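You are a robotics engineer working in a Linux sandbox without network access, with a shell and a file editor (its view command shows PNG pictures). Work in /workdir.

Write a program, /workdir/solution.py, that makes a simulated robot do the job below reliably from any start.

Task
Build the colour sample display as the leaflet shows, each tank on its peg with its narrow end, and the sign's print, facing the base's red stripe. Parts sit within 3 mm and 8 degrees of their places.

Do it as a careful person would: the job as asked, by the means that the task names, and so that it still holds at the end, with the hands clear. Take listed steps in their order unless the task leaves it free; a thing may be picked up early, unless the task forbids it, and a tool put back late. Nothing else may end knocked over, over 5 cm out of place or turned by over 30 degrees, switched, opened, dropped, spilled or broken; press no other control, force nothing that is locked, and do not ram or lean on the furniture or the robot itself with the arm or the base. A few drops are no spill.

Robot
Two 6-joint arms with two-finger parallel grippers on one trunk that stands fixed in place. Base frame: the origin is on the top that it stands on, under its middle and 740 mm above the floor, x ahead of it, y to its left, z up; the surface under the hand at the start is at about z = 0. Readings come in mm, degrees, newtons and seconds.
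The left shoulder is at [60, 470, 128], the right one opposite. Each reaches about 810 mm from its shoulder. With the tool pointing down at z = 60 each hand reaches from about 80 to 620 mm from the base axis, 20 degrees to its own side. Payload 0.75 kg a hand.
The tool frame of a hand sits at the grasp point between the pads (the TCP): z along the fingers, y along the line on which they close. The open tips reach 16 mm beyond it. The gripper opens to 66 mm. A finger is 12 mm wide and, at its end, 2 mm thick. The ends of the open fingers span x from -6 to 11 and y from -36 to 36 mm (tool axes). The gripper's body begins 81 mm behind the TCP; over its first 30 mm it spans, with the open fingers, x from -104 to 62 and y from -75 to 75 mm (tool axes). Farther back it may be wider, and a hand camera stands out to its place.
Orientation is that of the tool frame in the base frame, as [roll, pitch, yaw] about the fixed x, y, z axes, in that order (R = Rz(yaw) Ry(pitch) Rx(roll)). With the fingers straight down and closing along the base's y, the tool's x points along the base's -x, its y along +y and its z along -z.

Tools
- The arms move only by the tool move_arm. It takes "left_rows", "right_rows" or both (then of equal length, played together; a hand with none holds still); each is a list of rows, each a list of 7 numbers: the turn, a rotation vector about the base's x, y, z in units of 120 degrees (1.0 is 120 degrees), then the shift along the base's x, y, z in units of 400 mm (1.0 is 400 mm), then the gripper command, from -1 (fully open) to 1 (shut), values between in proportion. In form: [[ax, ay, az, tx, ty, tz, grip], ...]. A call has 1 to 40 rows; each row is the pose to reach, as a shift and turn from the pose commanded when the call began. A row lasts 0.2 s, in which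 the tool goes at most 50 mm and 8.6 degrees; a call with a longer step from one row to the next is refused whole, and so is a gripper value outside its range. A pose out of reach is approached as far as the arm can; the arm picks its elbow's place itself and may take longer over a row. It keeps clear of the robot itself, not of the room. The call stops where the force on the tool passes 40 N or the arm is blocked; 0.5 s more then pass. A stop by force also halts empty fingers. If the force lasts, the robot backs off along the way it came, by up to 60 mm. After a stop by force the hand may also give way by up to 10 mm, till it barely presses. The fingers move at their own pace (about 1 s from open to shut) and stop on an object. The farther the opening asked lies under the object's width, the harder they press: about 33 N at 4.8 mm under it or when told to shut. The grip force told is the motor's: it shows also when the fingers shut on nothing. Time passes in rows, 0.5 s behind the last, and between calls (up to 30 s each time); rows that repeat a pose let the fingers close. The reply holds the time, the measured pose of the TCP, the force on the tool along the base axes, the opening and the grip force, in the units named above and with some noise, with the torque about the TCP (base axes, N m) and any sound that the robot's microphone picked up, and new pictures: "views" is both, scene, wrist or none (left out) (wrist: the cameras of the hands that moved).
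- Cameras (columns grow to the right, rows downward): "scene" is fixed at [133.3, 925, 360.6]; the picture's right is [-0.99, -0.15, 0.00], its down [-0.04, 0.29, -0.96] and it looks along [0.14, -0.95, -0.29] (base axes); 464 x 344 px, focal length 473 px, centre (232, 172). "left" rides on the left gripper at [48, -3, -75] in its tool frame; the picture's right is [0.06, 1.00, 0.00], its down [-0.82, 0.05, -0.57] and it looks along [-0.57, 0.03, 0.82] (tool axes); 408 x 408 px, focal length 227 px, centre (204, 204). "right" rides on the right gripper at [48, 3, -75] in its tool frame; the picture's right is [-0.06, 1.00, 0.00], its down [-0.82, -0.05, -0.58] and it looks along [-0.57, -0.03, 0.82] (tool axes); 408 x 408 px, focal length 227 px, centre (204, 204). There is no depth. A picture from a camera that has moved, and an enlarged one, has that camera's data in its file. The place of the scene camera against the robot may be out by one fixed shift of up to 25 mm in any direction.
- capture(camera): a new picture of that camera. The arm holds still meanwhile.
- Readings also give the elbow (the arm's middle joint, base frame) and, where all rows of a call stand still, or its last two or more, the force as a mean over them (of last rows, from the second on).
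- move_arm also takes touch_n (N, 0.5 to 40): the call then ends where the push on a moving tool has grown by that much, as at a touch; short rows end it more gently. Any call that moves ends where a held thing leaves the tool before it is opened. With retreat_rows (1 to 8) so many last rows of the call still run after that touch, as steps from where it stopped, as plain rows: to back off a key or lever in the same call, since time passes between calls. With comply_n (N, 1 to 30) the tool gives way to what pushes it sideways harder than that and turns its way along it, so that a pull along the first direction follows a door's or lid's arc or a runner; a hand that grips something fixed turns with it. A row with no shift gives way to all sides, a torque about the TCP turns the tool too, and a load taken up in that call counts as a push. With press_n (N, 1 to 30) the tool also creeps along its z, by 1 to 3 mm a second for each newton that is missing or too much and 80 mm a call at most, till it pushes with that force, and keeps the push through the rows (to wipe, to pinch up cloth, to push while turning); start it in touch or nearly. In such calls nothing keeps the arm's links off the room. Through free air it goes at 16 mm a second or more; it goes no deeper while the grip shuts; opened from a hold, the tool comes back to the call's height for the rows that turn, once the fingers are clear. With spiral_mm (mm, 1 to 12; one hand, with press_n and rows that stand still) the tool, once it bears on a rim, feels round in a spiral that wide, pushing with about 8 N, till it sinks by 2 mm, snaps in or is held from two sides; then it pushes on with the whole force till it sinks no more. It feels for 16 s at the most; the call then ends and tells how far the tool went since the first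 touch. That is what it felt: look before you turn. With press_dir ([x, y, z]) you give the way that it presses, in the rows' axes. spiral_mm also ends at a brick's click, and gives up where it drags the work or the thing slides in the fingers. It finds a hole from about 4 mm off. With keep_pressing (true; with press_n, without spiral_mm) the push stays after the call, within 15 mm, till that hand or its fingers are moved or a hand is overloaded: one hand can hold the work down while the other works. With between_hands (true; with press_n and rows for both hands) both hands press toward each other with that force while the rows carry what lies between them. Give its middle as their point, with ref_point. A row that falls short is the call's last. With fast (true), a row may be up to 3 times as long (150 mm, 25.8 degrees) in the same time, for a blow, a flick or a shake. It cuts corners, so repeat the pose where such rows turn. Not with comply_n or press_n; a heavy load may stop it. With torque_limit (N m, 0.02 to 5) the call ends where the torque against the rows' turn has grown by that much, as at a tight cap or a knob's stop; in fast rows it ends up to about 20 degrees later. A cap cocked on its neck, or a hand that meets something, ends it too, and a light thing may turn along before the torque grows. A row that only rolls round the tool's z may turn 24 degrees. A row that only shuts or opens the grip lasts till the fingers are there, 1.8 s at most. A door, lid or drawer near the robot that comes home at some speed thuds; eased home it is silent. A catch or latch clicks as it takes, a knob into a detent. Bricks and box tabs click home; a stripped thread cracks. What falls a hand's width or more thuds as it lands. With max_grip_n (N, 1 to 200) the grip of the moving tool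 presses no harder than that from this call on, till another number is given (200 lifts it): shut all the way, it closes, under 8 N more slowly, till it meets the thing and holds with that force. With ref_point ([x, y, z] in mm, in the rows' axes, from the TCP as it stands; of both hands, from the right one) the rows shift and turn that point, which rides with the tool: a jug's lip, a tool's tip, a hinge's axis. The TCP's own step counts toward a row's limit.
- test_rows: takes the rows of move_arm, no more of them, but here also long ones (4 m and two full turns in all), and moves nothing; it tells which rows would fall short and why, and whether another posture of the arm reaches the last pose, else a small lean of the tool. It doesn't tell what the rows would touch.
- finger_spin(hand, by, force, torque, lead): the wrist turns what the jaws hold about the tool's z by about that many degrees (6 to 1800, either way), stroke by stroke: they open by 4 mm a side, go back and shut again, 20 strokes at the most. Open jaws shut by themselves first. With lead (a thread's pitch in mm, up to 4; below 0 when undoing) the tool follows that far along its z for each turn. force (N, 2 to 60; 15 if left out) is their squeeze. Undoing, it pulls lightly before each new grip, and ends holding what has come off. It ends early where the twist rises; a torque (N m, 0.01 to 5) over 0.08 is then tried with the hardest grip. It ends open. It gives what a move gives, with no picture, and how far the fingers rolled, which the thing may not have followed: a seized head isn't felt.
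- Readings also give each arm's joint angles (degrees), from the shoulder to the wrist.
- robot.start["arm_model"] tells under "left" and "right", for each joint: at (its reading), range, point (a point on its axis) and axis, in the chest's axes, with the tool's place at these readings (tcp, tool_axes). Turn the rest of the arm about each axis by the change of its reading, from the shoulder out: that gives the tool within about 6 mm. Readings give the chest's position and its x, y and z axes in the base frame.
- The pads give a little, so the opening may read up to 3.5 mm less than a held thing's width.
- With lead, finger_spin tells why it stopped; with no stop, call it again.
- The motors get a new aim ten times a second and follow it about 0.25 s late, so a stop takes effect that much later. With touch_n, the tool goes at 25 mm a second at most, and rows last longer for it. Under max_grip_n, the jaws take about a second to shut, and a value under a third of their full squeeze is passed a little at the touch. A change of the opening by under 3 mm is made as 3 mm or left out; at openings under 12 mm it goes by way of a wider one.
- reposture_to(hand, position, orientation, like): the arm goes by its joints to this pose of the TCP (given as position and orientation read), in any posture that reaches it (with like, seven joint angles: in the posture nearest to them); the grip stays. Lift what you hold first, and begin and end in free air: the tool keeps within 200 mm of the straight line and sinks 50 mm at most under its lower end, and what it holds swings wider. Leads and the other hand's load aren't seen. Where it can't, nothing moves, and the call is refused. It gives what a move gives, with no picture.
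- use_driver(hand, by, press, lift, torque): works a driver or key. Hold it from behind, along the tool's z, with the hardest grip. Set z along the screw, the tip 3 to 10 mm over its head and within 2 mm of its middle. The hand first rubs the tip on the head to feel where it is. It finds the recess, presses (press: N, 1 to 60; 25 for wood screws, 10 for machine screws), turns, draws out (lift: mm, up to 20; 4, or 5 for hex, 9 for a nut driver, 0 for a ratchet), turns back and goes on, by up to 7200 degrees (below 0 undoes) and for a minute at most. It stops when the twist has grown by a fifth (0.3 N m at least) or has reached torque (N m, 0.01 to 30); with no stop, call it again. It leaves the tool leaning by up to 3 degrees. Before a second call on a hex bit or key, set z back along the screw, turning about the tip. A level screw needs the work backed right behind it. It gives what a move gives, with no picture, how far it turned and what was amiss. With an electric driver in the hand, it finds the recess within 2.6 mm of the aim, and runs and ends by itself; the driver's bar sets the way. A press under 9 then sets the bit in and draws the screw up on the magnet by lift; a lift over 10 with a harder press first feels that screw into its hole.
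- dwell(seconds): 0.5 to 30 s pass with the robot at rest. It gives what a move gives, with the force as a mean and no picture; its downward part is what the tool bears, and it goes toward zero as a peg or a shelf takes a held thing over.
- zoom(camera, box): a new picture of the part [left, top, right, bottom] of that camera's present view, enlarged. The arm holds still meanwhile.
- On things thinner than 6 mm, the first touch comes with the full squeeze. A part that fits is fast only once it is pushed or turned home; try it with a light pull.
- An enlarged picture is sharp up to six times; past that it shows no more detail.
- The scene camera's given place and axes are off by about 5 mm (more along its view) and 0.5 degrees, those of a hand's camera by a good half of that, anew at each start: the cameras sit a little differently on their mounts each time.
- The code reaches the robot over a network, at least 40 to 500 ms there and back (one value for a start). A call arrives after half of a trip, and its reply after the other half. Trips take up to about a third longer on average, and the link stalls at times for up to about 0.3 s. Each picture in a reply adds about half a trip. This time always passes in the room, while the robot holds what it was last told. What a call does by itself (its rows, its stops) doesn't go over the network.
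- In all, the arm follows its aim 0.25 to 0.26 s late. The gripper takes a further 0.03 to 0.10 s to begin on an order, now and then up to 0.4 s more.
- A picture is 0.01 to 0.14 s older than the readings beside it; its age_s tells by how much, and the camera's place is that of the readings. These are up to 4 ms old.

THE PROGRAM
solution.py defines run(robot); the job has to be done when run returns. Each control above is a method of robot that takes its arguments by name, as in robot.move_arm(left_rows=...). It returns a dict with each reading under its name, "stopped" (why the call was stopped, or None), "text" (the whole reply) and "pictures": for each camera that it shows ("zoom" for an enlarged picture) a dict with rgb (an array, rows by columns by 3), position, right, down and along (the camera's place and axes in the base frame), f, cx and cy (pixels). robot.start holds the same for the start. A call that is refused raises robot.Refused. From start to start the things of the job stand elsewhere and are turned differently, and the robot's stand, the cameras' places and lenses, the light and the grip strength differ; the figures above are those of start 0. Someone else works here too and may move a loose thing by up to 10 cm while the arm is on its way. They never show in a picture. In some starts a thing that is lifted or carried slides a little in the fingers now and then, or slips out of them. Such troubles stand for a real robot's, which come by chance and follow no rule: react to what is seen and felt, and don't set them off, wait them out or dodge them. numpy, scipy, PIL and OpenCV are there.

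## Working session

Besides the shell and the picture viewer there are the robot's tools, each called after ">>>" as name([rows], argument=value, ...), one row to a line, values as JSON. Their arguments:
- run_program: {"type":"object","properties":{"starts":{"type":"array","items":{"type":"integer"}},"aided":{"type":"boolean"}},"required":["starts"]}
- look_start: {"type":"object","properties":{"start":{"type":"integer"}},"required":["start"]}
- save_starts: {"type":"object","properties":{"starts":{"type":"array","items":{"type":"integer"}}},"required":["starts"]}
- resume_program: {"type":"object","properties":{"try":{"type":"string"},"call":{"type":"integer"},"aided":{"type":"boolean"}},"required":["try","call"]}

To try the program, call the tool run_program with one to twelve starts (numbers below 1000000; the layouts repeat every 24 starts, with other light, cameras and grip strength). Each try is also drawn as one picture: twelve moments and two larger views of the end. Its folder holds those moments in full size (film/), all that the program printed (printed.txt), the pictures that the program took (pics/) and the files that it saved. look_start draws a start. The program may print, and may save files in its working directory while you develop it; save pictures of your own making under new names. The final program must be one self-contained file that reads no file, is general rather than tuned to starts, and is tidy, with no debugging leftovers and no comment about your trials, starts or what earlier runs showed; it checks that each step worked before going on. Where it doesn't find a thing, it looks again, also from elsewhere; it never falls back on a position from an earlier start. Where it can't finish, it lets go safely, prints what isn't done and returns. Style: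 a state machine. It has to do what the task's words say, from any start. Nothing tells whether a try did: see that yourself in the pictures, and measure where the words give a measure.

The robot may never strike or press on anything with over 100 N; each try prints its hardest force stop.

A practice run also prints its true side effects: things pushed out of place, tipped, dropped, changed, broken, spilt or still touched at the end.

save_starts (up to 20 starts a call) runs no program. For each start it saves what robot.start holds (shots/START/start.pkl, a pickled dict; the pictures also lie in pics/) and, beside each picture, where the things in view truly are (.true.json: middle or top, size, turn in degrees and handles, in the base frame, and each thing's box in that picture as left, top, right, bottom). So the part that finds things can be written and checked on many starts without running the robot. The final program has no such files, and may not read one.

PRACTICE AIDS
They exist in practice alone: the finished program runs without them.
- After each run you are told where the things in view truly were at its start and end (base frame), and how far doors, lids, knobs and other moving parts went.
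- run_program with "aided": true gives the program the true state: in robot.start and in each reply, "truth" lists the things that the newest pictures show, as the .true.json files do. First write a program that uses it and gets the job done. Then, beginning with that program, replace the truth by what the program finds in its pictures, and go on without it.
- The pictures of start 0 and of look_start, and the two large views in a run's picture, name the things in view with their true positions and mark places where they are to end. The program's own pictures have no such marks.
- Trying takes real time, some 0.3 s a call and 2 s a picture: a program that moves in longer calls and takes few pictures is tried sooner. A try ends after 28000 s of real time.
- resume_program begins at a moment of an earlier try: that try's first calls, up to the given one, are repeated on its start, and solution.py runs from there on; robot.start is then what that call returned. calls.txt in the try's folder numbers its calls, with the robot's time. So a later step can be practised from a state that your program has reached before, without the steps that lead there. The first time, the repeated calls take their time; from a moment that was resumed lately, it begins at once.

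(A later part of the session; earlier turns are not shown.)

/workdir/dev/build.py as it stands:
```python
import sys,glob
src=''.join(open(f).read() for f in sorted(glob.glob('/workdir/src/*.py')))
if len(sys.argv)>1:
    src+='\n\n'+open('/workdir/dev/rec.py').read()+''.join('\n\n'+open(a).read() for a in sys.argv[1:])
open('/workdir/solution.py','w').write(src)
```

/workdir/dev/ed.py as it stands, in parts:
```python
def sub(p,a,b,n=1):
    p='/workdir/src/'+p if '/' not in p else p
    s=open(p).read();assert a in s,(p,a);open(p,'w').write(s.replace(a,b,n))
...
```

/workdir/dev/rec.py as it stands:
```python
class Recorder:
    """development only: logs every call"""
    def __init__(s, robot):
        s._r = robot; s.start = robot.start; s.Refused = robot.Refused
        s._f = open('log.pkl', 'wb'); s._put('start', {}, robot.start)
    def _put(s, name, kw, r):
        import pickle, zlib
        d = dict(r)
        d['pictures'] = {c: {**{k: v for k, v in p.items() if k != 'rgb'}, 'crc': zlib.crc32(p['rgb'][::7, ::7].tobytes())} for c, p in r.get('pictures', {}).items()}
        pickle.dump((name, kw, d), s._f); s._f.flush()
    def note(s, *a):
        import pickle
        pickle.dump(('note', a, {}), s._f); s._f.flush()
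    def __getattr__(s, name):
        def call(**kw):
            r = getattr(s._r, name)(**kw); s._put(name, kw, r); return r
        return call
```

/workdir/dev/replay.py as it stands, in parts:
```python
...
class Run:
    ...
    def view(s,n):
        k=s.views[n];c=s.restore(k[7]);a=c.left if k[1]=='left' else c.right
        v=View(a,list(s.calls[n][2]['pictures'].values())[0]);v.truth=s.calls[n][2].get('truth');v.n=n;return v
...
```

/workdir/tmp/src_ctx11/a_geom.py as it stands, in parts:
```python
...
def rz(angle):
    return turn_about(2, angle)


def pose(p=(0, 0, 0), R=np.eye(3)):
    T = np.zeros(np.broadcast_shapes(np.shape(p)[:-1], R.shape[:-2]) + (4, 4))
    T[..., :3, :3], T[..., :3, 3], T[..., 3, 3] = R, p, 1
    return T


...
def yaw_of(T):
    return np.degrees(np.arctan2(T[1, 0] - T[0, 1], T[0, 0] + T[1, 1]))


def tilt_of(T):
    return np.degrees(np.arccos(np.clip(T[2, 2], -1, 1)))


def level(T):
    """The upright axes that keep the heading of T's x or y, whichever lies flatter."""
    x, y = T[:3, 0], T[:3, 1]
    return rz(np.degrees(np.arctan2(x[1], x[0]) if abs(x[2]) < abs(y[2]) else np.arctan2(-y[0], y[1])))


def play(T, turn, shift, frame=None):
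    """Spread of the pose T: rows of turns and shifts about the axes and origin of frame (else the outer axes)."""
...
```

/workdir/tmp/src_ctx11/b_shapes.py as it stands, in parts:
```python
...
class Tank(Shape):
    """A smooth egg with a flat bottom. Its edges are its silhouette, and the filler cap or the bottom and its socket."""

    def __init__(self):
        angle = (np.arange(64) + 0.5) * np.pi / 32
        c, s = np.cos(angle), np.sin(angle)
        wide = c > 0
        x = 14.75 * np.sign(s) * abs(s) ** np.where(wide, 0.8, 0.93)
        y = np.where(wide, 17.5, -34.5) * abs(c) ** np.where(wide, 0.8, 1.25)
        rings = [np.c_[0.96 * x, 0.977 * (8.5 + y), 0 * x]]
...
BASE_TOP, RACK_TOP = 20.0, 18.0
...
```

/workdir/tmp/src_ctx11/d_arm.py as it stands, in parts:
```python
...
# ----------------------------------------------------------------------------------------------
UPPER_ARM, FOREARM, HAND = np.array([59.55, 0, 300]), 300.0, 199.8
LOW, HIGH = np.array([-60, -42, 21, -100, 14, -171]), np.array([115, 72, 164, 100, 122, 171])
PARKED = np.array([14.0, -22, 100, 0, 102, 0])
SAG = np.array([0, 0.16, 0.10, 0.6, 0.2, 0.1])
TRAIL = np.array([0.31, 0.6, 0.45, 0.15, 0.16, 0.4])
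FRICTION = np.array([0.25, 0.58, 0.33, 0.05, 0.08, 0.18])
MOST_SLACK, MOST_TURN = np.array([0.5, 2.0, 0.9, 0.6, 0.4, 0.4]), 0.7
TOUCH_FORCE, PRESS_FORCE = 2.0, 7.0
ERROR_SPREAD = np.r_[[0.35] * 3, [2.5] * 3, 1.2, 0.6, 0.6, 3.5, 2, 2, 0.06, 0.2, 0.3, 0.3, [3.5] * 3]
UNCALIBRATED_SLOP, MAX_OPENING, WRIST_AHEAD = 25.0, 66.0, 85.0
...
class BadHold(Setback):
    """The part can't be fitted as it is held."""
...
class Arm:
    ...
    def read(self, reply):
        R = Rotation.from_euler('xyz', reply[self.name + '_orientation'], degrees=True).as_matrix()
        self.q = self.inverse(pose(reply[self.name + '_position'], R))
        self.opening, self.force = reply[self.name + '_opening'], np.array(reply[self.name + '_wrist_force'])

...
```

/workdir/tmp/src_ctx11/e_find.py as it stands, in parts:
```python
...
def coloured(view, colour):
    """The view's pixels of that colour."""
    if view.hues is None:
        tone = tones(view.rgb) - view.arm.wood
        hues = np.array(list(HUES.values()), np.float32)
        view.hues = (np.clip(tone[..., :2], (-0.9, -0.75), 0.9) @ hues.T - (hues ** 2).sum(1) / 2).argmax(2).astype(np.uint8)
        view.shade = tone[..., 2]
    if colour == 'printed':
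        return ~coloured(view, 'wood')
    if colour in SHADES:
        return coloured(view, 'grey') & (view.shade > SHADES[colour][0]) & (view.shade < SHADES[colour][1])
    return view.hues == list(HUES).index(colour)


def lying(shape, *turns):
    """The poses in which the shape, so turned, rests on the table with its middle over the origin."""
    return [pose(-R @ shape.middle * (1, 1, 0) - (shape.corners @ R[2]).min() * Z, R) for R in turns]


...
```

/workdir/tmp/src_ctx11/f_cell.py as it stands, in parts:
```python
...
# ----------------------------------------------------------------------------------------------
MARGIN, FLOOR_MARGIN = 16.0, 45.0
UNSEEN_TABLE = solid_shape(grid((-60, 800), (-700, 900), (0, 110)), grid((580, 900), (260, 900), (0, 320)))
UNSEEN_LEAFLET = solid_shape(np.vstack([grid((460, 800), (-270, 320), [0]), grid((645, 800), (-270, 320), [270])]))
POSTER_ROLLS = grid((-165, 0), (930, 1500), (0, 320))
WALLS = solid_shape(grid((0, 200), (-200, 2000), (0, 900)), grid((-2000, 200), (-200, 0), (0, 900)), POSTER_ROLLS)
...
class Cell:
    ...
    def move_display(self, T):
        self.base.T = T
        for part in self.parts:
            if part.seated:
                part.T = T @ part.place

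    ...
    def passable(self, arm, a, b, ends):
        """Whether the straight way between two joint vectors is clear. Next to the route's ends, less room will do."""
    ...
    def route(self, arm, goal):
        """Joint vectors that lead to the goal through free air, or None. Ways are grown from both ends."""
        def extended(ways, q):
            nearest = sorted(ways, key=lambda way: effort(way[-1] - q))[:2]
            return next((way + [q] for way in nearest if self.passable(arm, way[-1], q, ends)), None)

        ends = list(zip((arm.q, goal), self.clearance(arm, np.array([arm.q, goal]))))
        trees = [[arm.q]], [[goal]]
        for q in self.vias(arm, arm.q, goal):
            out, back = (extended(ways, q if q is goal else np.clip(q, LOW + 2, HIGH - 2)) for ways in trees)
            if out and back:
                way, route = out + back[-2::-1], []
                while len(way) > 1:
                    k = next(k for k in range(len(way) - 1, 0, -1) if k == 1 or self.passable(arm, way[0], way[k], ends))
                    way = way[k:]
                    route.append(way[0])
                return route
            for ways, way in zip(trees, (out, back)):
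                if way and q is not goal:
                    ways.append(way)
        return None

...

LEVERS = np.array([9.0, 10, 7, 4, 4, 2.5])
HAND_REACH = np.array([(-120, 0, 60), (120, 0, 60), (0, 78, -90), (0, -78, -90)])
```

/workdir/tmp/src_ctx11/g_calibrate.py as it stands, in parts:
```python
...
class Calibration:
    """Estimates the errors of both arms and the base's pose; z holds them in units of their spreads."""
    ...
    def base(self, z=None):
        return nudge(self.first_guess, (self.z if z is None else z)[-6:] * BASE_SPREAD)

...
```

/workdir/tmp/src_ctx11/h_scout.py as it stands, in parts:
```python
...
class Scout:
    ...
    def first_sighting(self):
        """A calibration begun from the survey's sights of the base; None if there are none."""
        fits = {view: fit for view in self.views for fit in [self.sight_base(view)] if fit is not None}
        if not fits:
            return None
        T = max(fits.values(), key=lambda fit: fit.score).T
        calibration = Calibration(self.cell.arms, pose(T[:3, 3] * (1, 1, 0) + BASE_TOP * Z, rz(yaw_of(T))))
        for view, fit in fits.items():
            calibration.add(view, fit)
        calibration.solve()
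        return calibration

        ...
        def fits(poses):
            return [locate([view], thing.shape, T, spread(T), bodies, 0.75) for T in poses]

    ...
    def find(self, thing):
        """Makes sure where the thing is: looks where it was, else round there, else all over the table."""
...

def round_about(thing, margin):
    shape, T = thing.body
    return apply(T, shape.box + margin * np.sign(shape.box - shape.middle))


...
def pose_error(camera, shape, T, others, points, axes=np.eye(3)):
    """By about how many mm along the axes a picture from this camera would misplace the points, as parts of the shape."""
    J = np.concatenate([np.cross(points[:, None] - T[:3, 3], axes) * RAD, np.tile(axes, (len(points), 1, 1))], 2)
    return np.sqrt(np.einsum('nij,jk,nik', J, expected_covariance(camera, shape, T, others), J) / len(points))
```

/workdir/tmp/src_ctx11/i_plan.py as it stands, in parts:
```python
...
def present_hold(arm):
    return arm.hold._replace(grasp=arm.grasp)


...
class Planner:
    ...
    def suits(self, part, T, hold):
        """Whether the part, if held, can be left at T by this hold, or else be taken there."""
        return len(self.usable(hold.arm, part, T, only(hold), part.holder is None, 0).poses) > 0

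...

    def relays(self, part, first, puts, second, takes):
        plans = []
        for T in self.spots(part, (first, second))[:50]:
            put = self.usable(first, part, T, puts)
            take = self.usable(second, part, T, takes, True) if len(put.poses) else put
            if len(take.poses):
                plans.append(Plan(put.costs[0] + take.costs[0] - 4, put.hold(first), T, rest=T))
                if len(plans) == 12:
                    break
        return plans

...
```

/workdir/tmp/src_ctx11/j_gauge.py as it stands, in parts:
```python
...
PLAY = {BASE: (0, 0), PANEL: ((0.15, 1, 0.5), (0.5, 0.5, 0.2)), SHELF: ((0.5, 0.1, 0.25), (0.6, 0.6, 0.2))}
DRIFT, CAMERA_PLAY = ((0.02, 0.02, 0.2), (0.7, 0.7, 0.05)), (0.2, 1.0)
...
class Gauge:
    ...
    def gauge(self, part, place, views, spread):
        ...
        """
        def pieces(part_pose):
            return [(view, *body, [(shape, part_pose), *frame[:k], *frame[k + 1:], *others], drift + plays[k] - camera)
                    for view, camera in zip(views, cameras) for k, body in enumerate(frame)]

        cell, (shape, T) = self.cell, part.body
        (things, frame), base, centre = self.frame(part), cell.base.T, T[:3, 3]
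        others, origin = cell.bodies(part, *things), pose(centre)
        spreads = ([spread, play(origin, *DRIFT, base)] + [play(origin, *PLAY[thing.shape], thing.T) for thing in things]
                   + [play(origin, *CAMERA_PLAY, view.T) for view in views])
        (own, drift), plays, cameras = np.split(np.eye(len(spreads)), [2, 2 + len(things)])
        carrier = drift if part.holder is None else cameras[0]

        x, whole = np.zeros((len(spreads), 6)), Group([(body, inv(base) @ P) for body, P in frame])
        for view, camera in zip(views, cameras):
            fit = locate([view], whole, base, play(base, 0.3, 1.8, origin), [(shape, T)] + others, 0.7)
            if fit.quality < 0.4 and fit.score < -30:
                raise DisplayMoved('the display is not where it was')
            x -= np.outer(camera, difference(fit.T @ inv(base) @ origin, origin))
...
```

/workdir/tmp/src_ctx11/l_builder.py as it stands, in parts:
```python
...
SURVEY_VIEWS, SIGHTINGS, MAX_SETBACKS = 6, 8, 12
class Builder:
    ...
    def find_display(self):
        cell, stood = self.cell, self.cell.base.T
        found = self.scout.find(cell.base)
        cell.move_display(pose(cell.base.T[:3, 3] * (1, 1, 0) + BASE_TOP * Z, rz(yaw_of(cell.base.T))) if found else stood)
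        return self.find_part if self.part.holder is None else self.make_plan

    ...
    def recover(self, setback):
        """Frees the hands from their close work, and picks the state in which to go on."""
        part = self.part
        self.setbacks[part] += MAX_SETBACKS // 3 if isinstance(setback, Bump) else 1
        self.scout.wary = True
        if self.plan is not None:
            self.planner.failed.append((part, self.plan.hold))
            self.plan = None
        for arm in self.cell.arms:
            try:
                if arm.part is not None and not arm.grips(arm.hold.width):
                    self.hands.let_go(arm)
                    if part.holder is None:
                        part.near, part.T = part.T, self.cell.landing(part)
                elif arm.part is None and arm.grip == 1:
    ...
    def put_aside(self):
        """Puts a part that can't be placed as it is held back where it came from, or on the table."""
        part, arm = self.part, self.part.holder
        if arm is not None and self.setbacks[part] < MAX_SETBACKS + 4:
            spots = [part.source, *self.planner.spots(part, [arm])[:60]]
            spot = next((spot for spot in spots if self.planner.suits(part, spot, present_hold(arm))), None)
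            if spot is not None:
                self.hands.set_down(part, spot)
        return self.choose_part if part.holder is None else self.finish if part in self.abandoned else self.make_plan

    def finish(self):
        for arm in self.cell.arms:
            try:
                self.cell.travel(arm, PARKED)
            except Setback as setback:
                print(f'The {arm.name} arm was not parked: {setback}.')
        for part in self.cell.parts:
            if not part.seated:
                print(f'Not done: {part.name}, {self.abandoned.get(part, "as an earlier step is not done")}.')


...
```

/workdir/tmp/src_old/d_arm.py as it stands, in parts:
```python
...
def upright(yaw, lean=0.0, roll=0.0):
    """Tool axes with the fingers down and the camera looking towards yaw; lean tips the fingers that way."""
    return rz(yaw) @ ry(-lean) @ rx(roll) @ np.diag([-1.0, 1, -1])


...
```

```bash
cd /workdir; cat > dev/e1.py <<'E'
from ed import *
sub('b_shapes.py','"""A smooth egg with a flat bottom. Its edges are its silhouette, and the filler cap or the bottom and its socket."""',
 '"""A smooth egg with a flat bottom. Its edges are its silhouette, and its filler cap or bottom and socket."""')
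sub('e_find.py','''        view.hues = (np.clip(tone[..., :2], (-0.9, -0.75), 0.9) @ hues.T - (hues ** 2).sum(1) / 2).argmax(2).astype(np.uint8)
        view.shade = tone[..., 2]
''','''        likeness = np.clip(tone[..., :2], (-0.9, -0.75), 0.9) @ hues.T - (hues ** 2).sum(1) / 2
        view.hues, view.shade = likeness.argmax(2).astype(np.uint8), tone[..., 2]
''')
sub('f_cell.py','''                way, route = out + back[-2::-1], []
                while len(way) > 1:
                    k = next(k for k in range(len(way) - 1, 0, -1) if k == 1 or self.passable(arm, way[0], way[k], ends))
                    way = way[k:]
                    route.append(way[0])
                return route
''','''                return shortened(out + back[-2::-1])
''')
sub('f_cell.py','''        ends = list(zip((arm.q, goal)''','''        def shortened(way):
            k = next(k for k in range(len(way) - 1, 0, -1) if k == 1 or self.passable(arm, way[0], way[k], ends))
            return [way[k]] + (shortened(way[k:]) if k < len(way) - 1 else [])

        ends = list(zip((arm.q, goal)''')
sub('f_cell.py','''MARGIN, FLOOR_MARGIN = 16.0, 45.0
''','''MARGIN, FLOOR_MARGIN = 16.0, 45.0
LEVERS = np.array([9.0, 10, 7, 4, 4, 2.5])  # mm that the hand goes for a degree of each joint
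HAND_REACH = np.array([(-120, 0, 60), (120, 0, 60), (0, 78, -90), (0, -78, -90)])
''')
sub('f_cell.py','''

LEVERS = np.array([9.0, 10, 7, 4, 4, 2.5])
HAND_REACH = np.array([(-120, 0, 60), (120, 0, 60), (0, 78, -90), (0, -78, -90)])
''','')
sub('h_scout.py','"""By about how many mm along the axes a picture from this camera would misplace the points, as parts of the shape."""',
 '"""By about how many mm along the axes a picture from this camera would misplace these points of the shape."""')
sub('j_gauge.py','''        spreads = ([spread, play(origin, *DRIFT, base)] + [play(origin, *PLAY[thing.shape], thing.T) for thing in things]
                   + [play(origin, *CAMERA_PLAY, view.T) for view in views])
''','''        spreads = [spread, play(origin, *DRIFT, base),
                   *(play(origin, *PLAY[thing.shape], thing.T) for thing in things),
                   *(play(origin, *CAMERA_PLAY, view.T) for view in views)]
''')
sub('l_builder.py','''        cell, stood = self.cell, self.cell.base.T
        found = self.scout.find(cell.base)
        cell.move_display(pose(cell.base.T[:3, 3] * (1, 1, 0) + BASE_TOP * Z, rz(yaw_of(cell.base.T))) if found else stood)
''','''        base, stood = self.cell.base, self.cell.base.T
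        self.cell.move_display(on_table(base.T) if self.scout.find(base) else stood)
''')
sub('h_scout.py','''        T = max(fits.values(), key=lambda fit: fit.score).T
        calibration = Calibration(self.cell.arms, pose(T[:3, 3] * (1, 1, 0) + BASE_TOP * Z, rz(yaw_of(T))))
''','''        calibration = Calibration(self.cell.arms, on_table(max(fits.values(), key=lambda fit: fit.score).T))
''')
sub('h_scout.py','''def round_about(thing, margin):''','''def on_table(T):
    """The base's pose T, set level on the table."""
    return pose(T[:3, 3] * (1, 1, 0) + BASE_TOP * Z, rz(yaw_of(T)))


def round_about(thing, margin):''')
sub('l_builder.py','''        part, arm = self.part, self.part.holder
        if arm is not None and self.setbacks[part] < MAX_SETBACKS + 4:
            spots = [part.source, *self.planner.spots(part, [arm])[:60]]
            spot = next((spot for spot in spots if self.planner.suits(part, spot, present_hold(arm))), None)
            if spot is not None:
''','''        part = self.part
        if part.holder is not None and self.setbacks[part] < 2 * MAX_SETBACKS:
            spot = self.planner.resting_place(part)
            if spot is not None:
''')
sub('l_builder.py','''                print(f'The {arm.name} arm was not parked: {setback}.')
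''','''                print(f'The {arm.name} arm was not parked: {setback}.')
            if arm.part is not None:
                print(f'The {arm.name} hand keeps hold of the {arm.part.name}, as there is no safe spot to leave it.')
''')
sub('i_plan.py','''    def relays(self, part, first''','''    def resting_place(self, part):
        """Where the held part can be left: at its source, or on the table, upright or as it hangs. None if nowhere."""
        hold, spots = present_hold(part.holder), self.spots(part, [part.holder])[:60]
        hanging, = lying(part.shape, upright(0) @ hold.grasp[:3, :3].T)
        poses = [part.source, *spots, *(pose(T[:3, 3] * (1, 1, 0), level(T)) @ hanging for T in spots)]
        return next((T for T in poses if self.suits(part, T, hold)), None)

    def relays(self, part, first''')
sub('d_arm.py','''UPPER_ARM, FOREARM, HAND = np.array([59.55, 0, 300]), 300.0, 199.8
LOW, HIGH = np.array([-60, -42, 21, -100, 14, -171]), np.array([115, 72, 164, 100, 122, 171])
PARKED = np.array([14.0, -22, 100, 0, 102, 0])
SAG = np.array([0, 0.16, 0.10, 0.6, 0.2, 0.1])
TRAIL = np.array([0.31, 0.6, 0.45, 0.15, 0.16, 0.4])
FRICTION = np.array([0.25, 0.58, 0.33, 0.05, 0.08, 0.18])
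MOST_SLACK, MOST_TURN = np.array([0.5, 2.0, 0.9, 0.6, 0.4, 0.4]), 0.7
TOUCH_FORCE, PRESS_FORCE = 2.0, 7.0
''','''UPPER_ARM, FOREARM, HAND = np.array([59.55, 0, 300]), 300.0, 199.8
LOW, HIGH = np.array([-60, -42, 21, -100, 14, -171]), np.array([115, 72, 164, 100, 122, 171])
PARKED = np.array([14.0, -22, 100, 0, 102, 0])
SAG = np.array([0, 0.16, 0.10, 0.6, 0.2, 0.1])  # degrees that each joint gives under 1 N m
TRAIL = np.array([0.31, 0.6, 0.45, 0.15, 0.16, 0.4])  # by which it stops short of its aim
FRICTION = np.array([0.25, 0.58, 0.33, 0.05, 0.08, 0.18])  # by which its aim has to lead before it stirs
MOST_SLACK, MOST_TURN = np.array([0.5, 2.0, 0.9, 0.6, 0.4, 0.4]), 0.7  # limits on the lead while the hand touches
TOUCH_FORCE, PRESS_FORCE = 2.0, 7.0
''')
E
python3 -c "import sys;sys.path.insert(0,'dev');exec(open('dev/e1.py').read())"; awk 'length>120{print FILENAME":"FNR": "length": "$0}' src/*.py; tail -c 200 src/f_cell.py; echo ----; cat dev/f2.py; echo ----; cat dev/f1.py
```

```text
f.go_to_best(arm, qs, worth) else None


def effort(turns):
    """Roughly the seconds that such turns of the joints take."""
    return np.linalg.norm(turns * [1.2, 1.3, 1.1, 1, 1, 1], axis=-1) / 40
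----
"""dry run with stops injected into long moves"""
import sys
src=open('f1.py').read().replace("        r=super().move_arm(**k)\n","""        key=next(n for n in k if n.endswith('_rows'));s.long=getattr(s,'long',0)+(len(k[key])>12)
        hit=len(k[key])>12 and s.long%9==0
        if hit: k[key]=k[key][:7]
        r=super().move_arm(**k)
        if hit: r['stopped']='the arm was blocked'
""")
exec(src)
----
"""dry run of the whole state machine against the kinematic stand-in, with edge finding stubbed"""
from q1 import *
import fake,lib
class F(Fake):
    def move_arm(s,**k):
        r=super().move_arm(**k)
        for n in('left','right'):
            if s.r[n+'_opening']<.1: s.r[n+'_opening']=r[n+'_opening']=s.width-1
        return r
    def zoom(s,camera,box): return {'pictures':{'zoom':s.capture(camera)['pictures'][camera]}}
lib.locate=lambda V,sh,T,*a,**k:Fit(T,np.eye(6),np.ones(100))
lib.View.edges_across=lambda s,uv,n,r:(np.zeros(len(uv)),np.ones(len(uv)))
lib.shows_colour=lambda *a:True
lib.print_side_right=lambda v,T:T
import q1;q1.Fake=F
for s in map(int,sys.argv[1:]):
    lib.Gauging.home=lambda s,a=0:True;c,sc,pl=setup(s);b=Builder(c.robot);b.cell,b.scout,b.planner,b.hands=c,sc,pl,Hands(c,sc,pl);t=time.time();ev=[]
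    co=b.hands.close_on
    def close(part,T,hold,*a): c.robot.width=hold.width;co(part,T,hold,*a)
    b.hands.close_on=close;rec=b.recover
    def recover(e): ev.append(f'{b.part.name}: {e}');return rec(e)
    b.recover=recover;b.survey=b.choose_part;b.run()
    print(s,sum(p.seated for p in c.parts),'calls',c.robot.calls,'rows',c.robot.rows,f'{time.time()-t:.0f}s',ev[:6],flush=True)
```

```bash
cd /workdir; python3 dev/build.py; cd dev; cat > f3.py <<'E'
"""dry run in which one kind of part never goes in"""
import sys
kind=sys.argv.pop(1)
src=open('f1.py').read().replace("    b.recover=recover;","""    seat0=b.hands.seat
    def seat(part,place):
        if part.shape is getattr(lib,kind): raise BadHold('the part does not go in')
        seat0(part,place)
    b.hands.seat=seat;sd=b.hands.set_down
    def set_down(part,spot): print('  set down',part.name,spot[:3,3].round(),round(tilt_of(spot)),spot is part.source);sd(part,spot)
    b.hands.set_down=set_down
    b.recover=recover;""").replace("ev[:6]","len(ev),[a.part for a in c.arms]")
exec(src)
E
(timeout 550 python3 f3.py PANEL 0 3 5 7 > ../tmp/f3a.txt 2>&1 &) ; timeout 550 python3 f3.py SIGN 1 4 > ../tmp/f3b.txt 2>&1; grep -v "earlier step" ../tmp/f3a.txt ../tmp/f3b.txt
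```

```text
../tmp/f3a.txt:  set down side panel [334. 397.  18.] 0 True
../tmp/f3a.txt:Not done: side panel, the part does not go in.
../tmp/f3a.txt:0 0 calls 54 rows 256 15s 13 [None, None]
../tmp/f3a.txt:  set down side panel [327. 348.  18.] 0 True
../tmp/f3a.txt:Not done: side panel, the part does not go in.
../tmp/f3a.txt:3 0 calls 55 rows 280 18s 13 [None, None]
../tmp/f3a.txt:  set down side panel [109. 144.  13.] 0 False
../tmp/f3a.txt:Not done: side panel, the fingers did not get round the part.
../tmp/f3a.txt:5 0 calls 92 rows 471 20s 13 [None, None]
../tmp/f3a.txt:  set down side panel [445. 395.  18.] 0 True
../tmp/f3a.txt:Not done: side panel, the part does not go in.
../tmp/f3a.txt:7 0 calls 53 rows 354 17s 13 [None, None]
../tmp/f3b.txt:  set down blue tank [131. -13.   0.] 0 False
../tmp/f3b.txt:  set down purple tank [128. -54.   0.] 0 False
../tmp/f3b.txt:  set down orange tank [149. -17.   0.] 0 False
../tmp/f3b.txt:  set down sign [296. 319.   4.] 0 True
../tmp/f3b.txt:Not done: sign, the part does not go in.
../tmp/f3b.txt:1 12 calls 575 rows 2575 103s 14 [None, None]
../tmp/f3b.txt:  set down black tank [ 200. -257.    0.] 0 False
../tmp/f3b.txt:  set down sign [ 446. -440.    0.] 0 False
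../tmp/f3b.txt:Not done: sign, the part does not go in.
../tmp/f3b.txt:4 12 calls 536 rows 2492 70s 18 [None, None]
```

```bash
cd /workdir; python3 dev/build.py dev/x6.py; df -h /workdir | tail -1
```

```text
/dev/vda        252G  6.7G   75G   9% /
```

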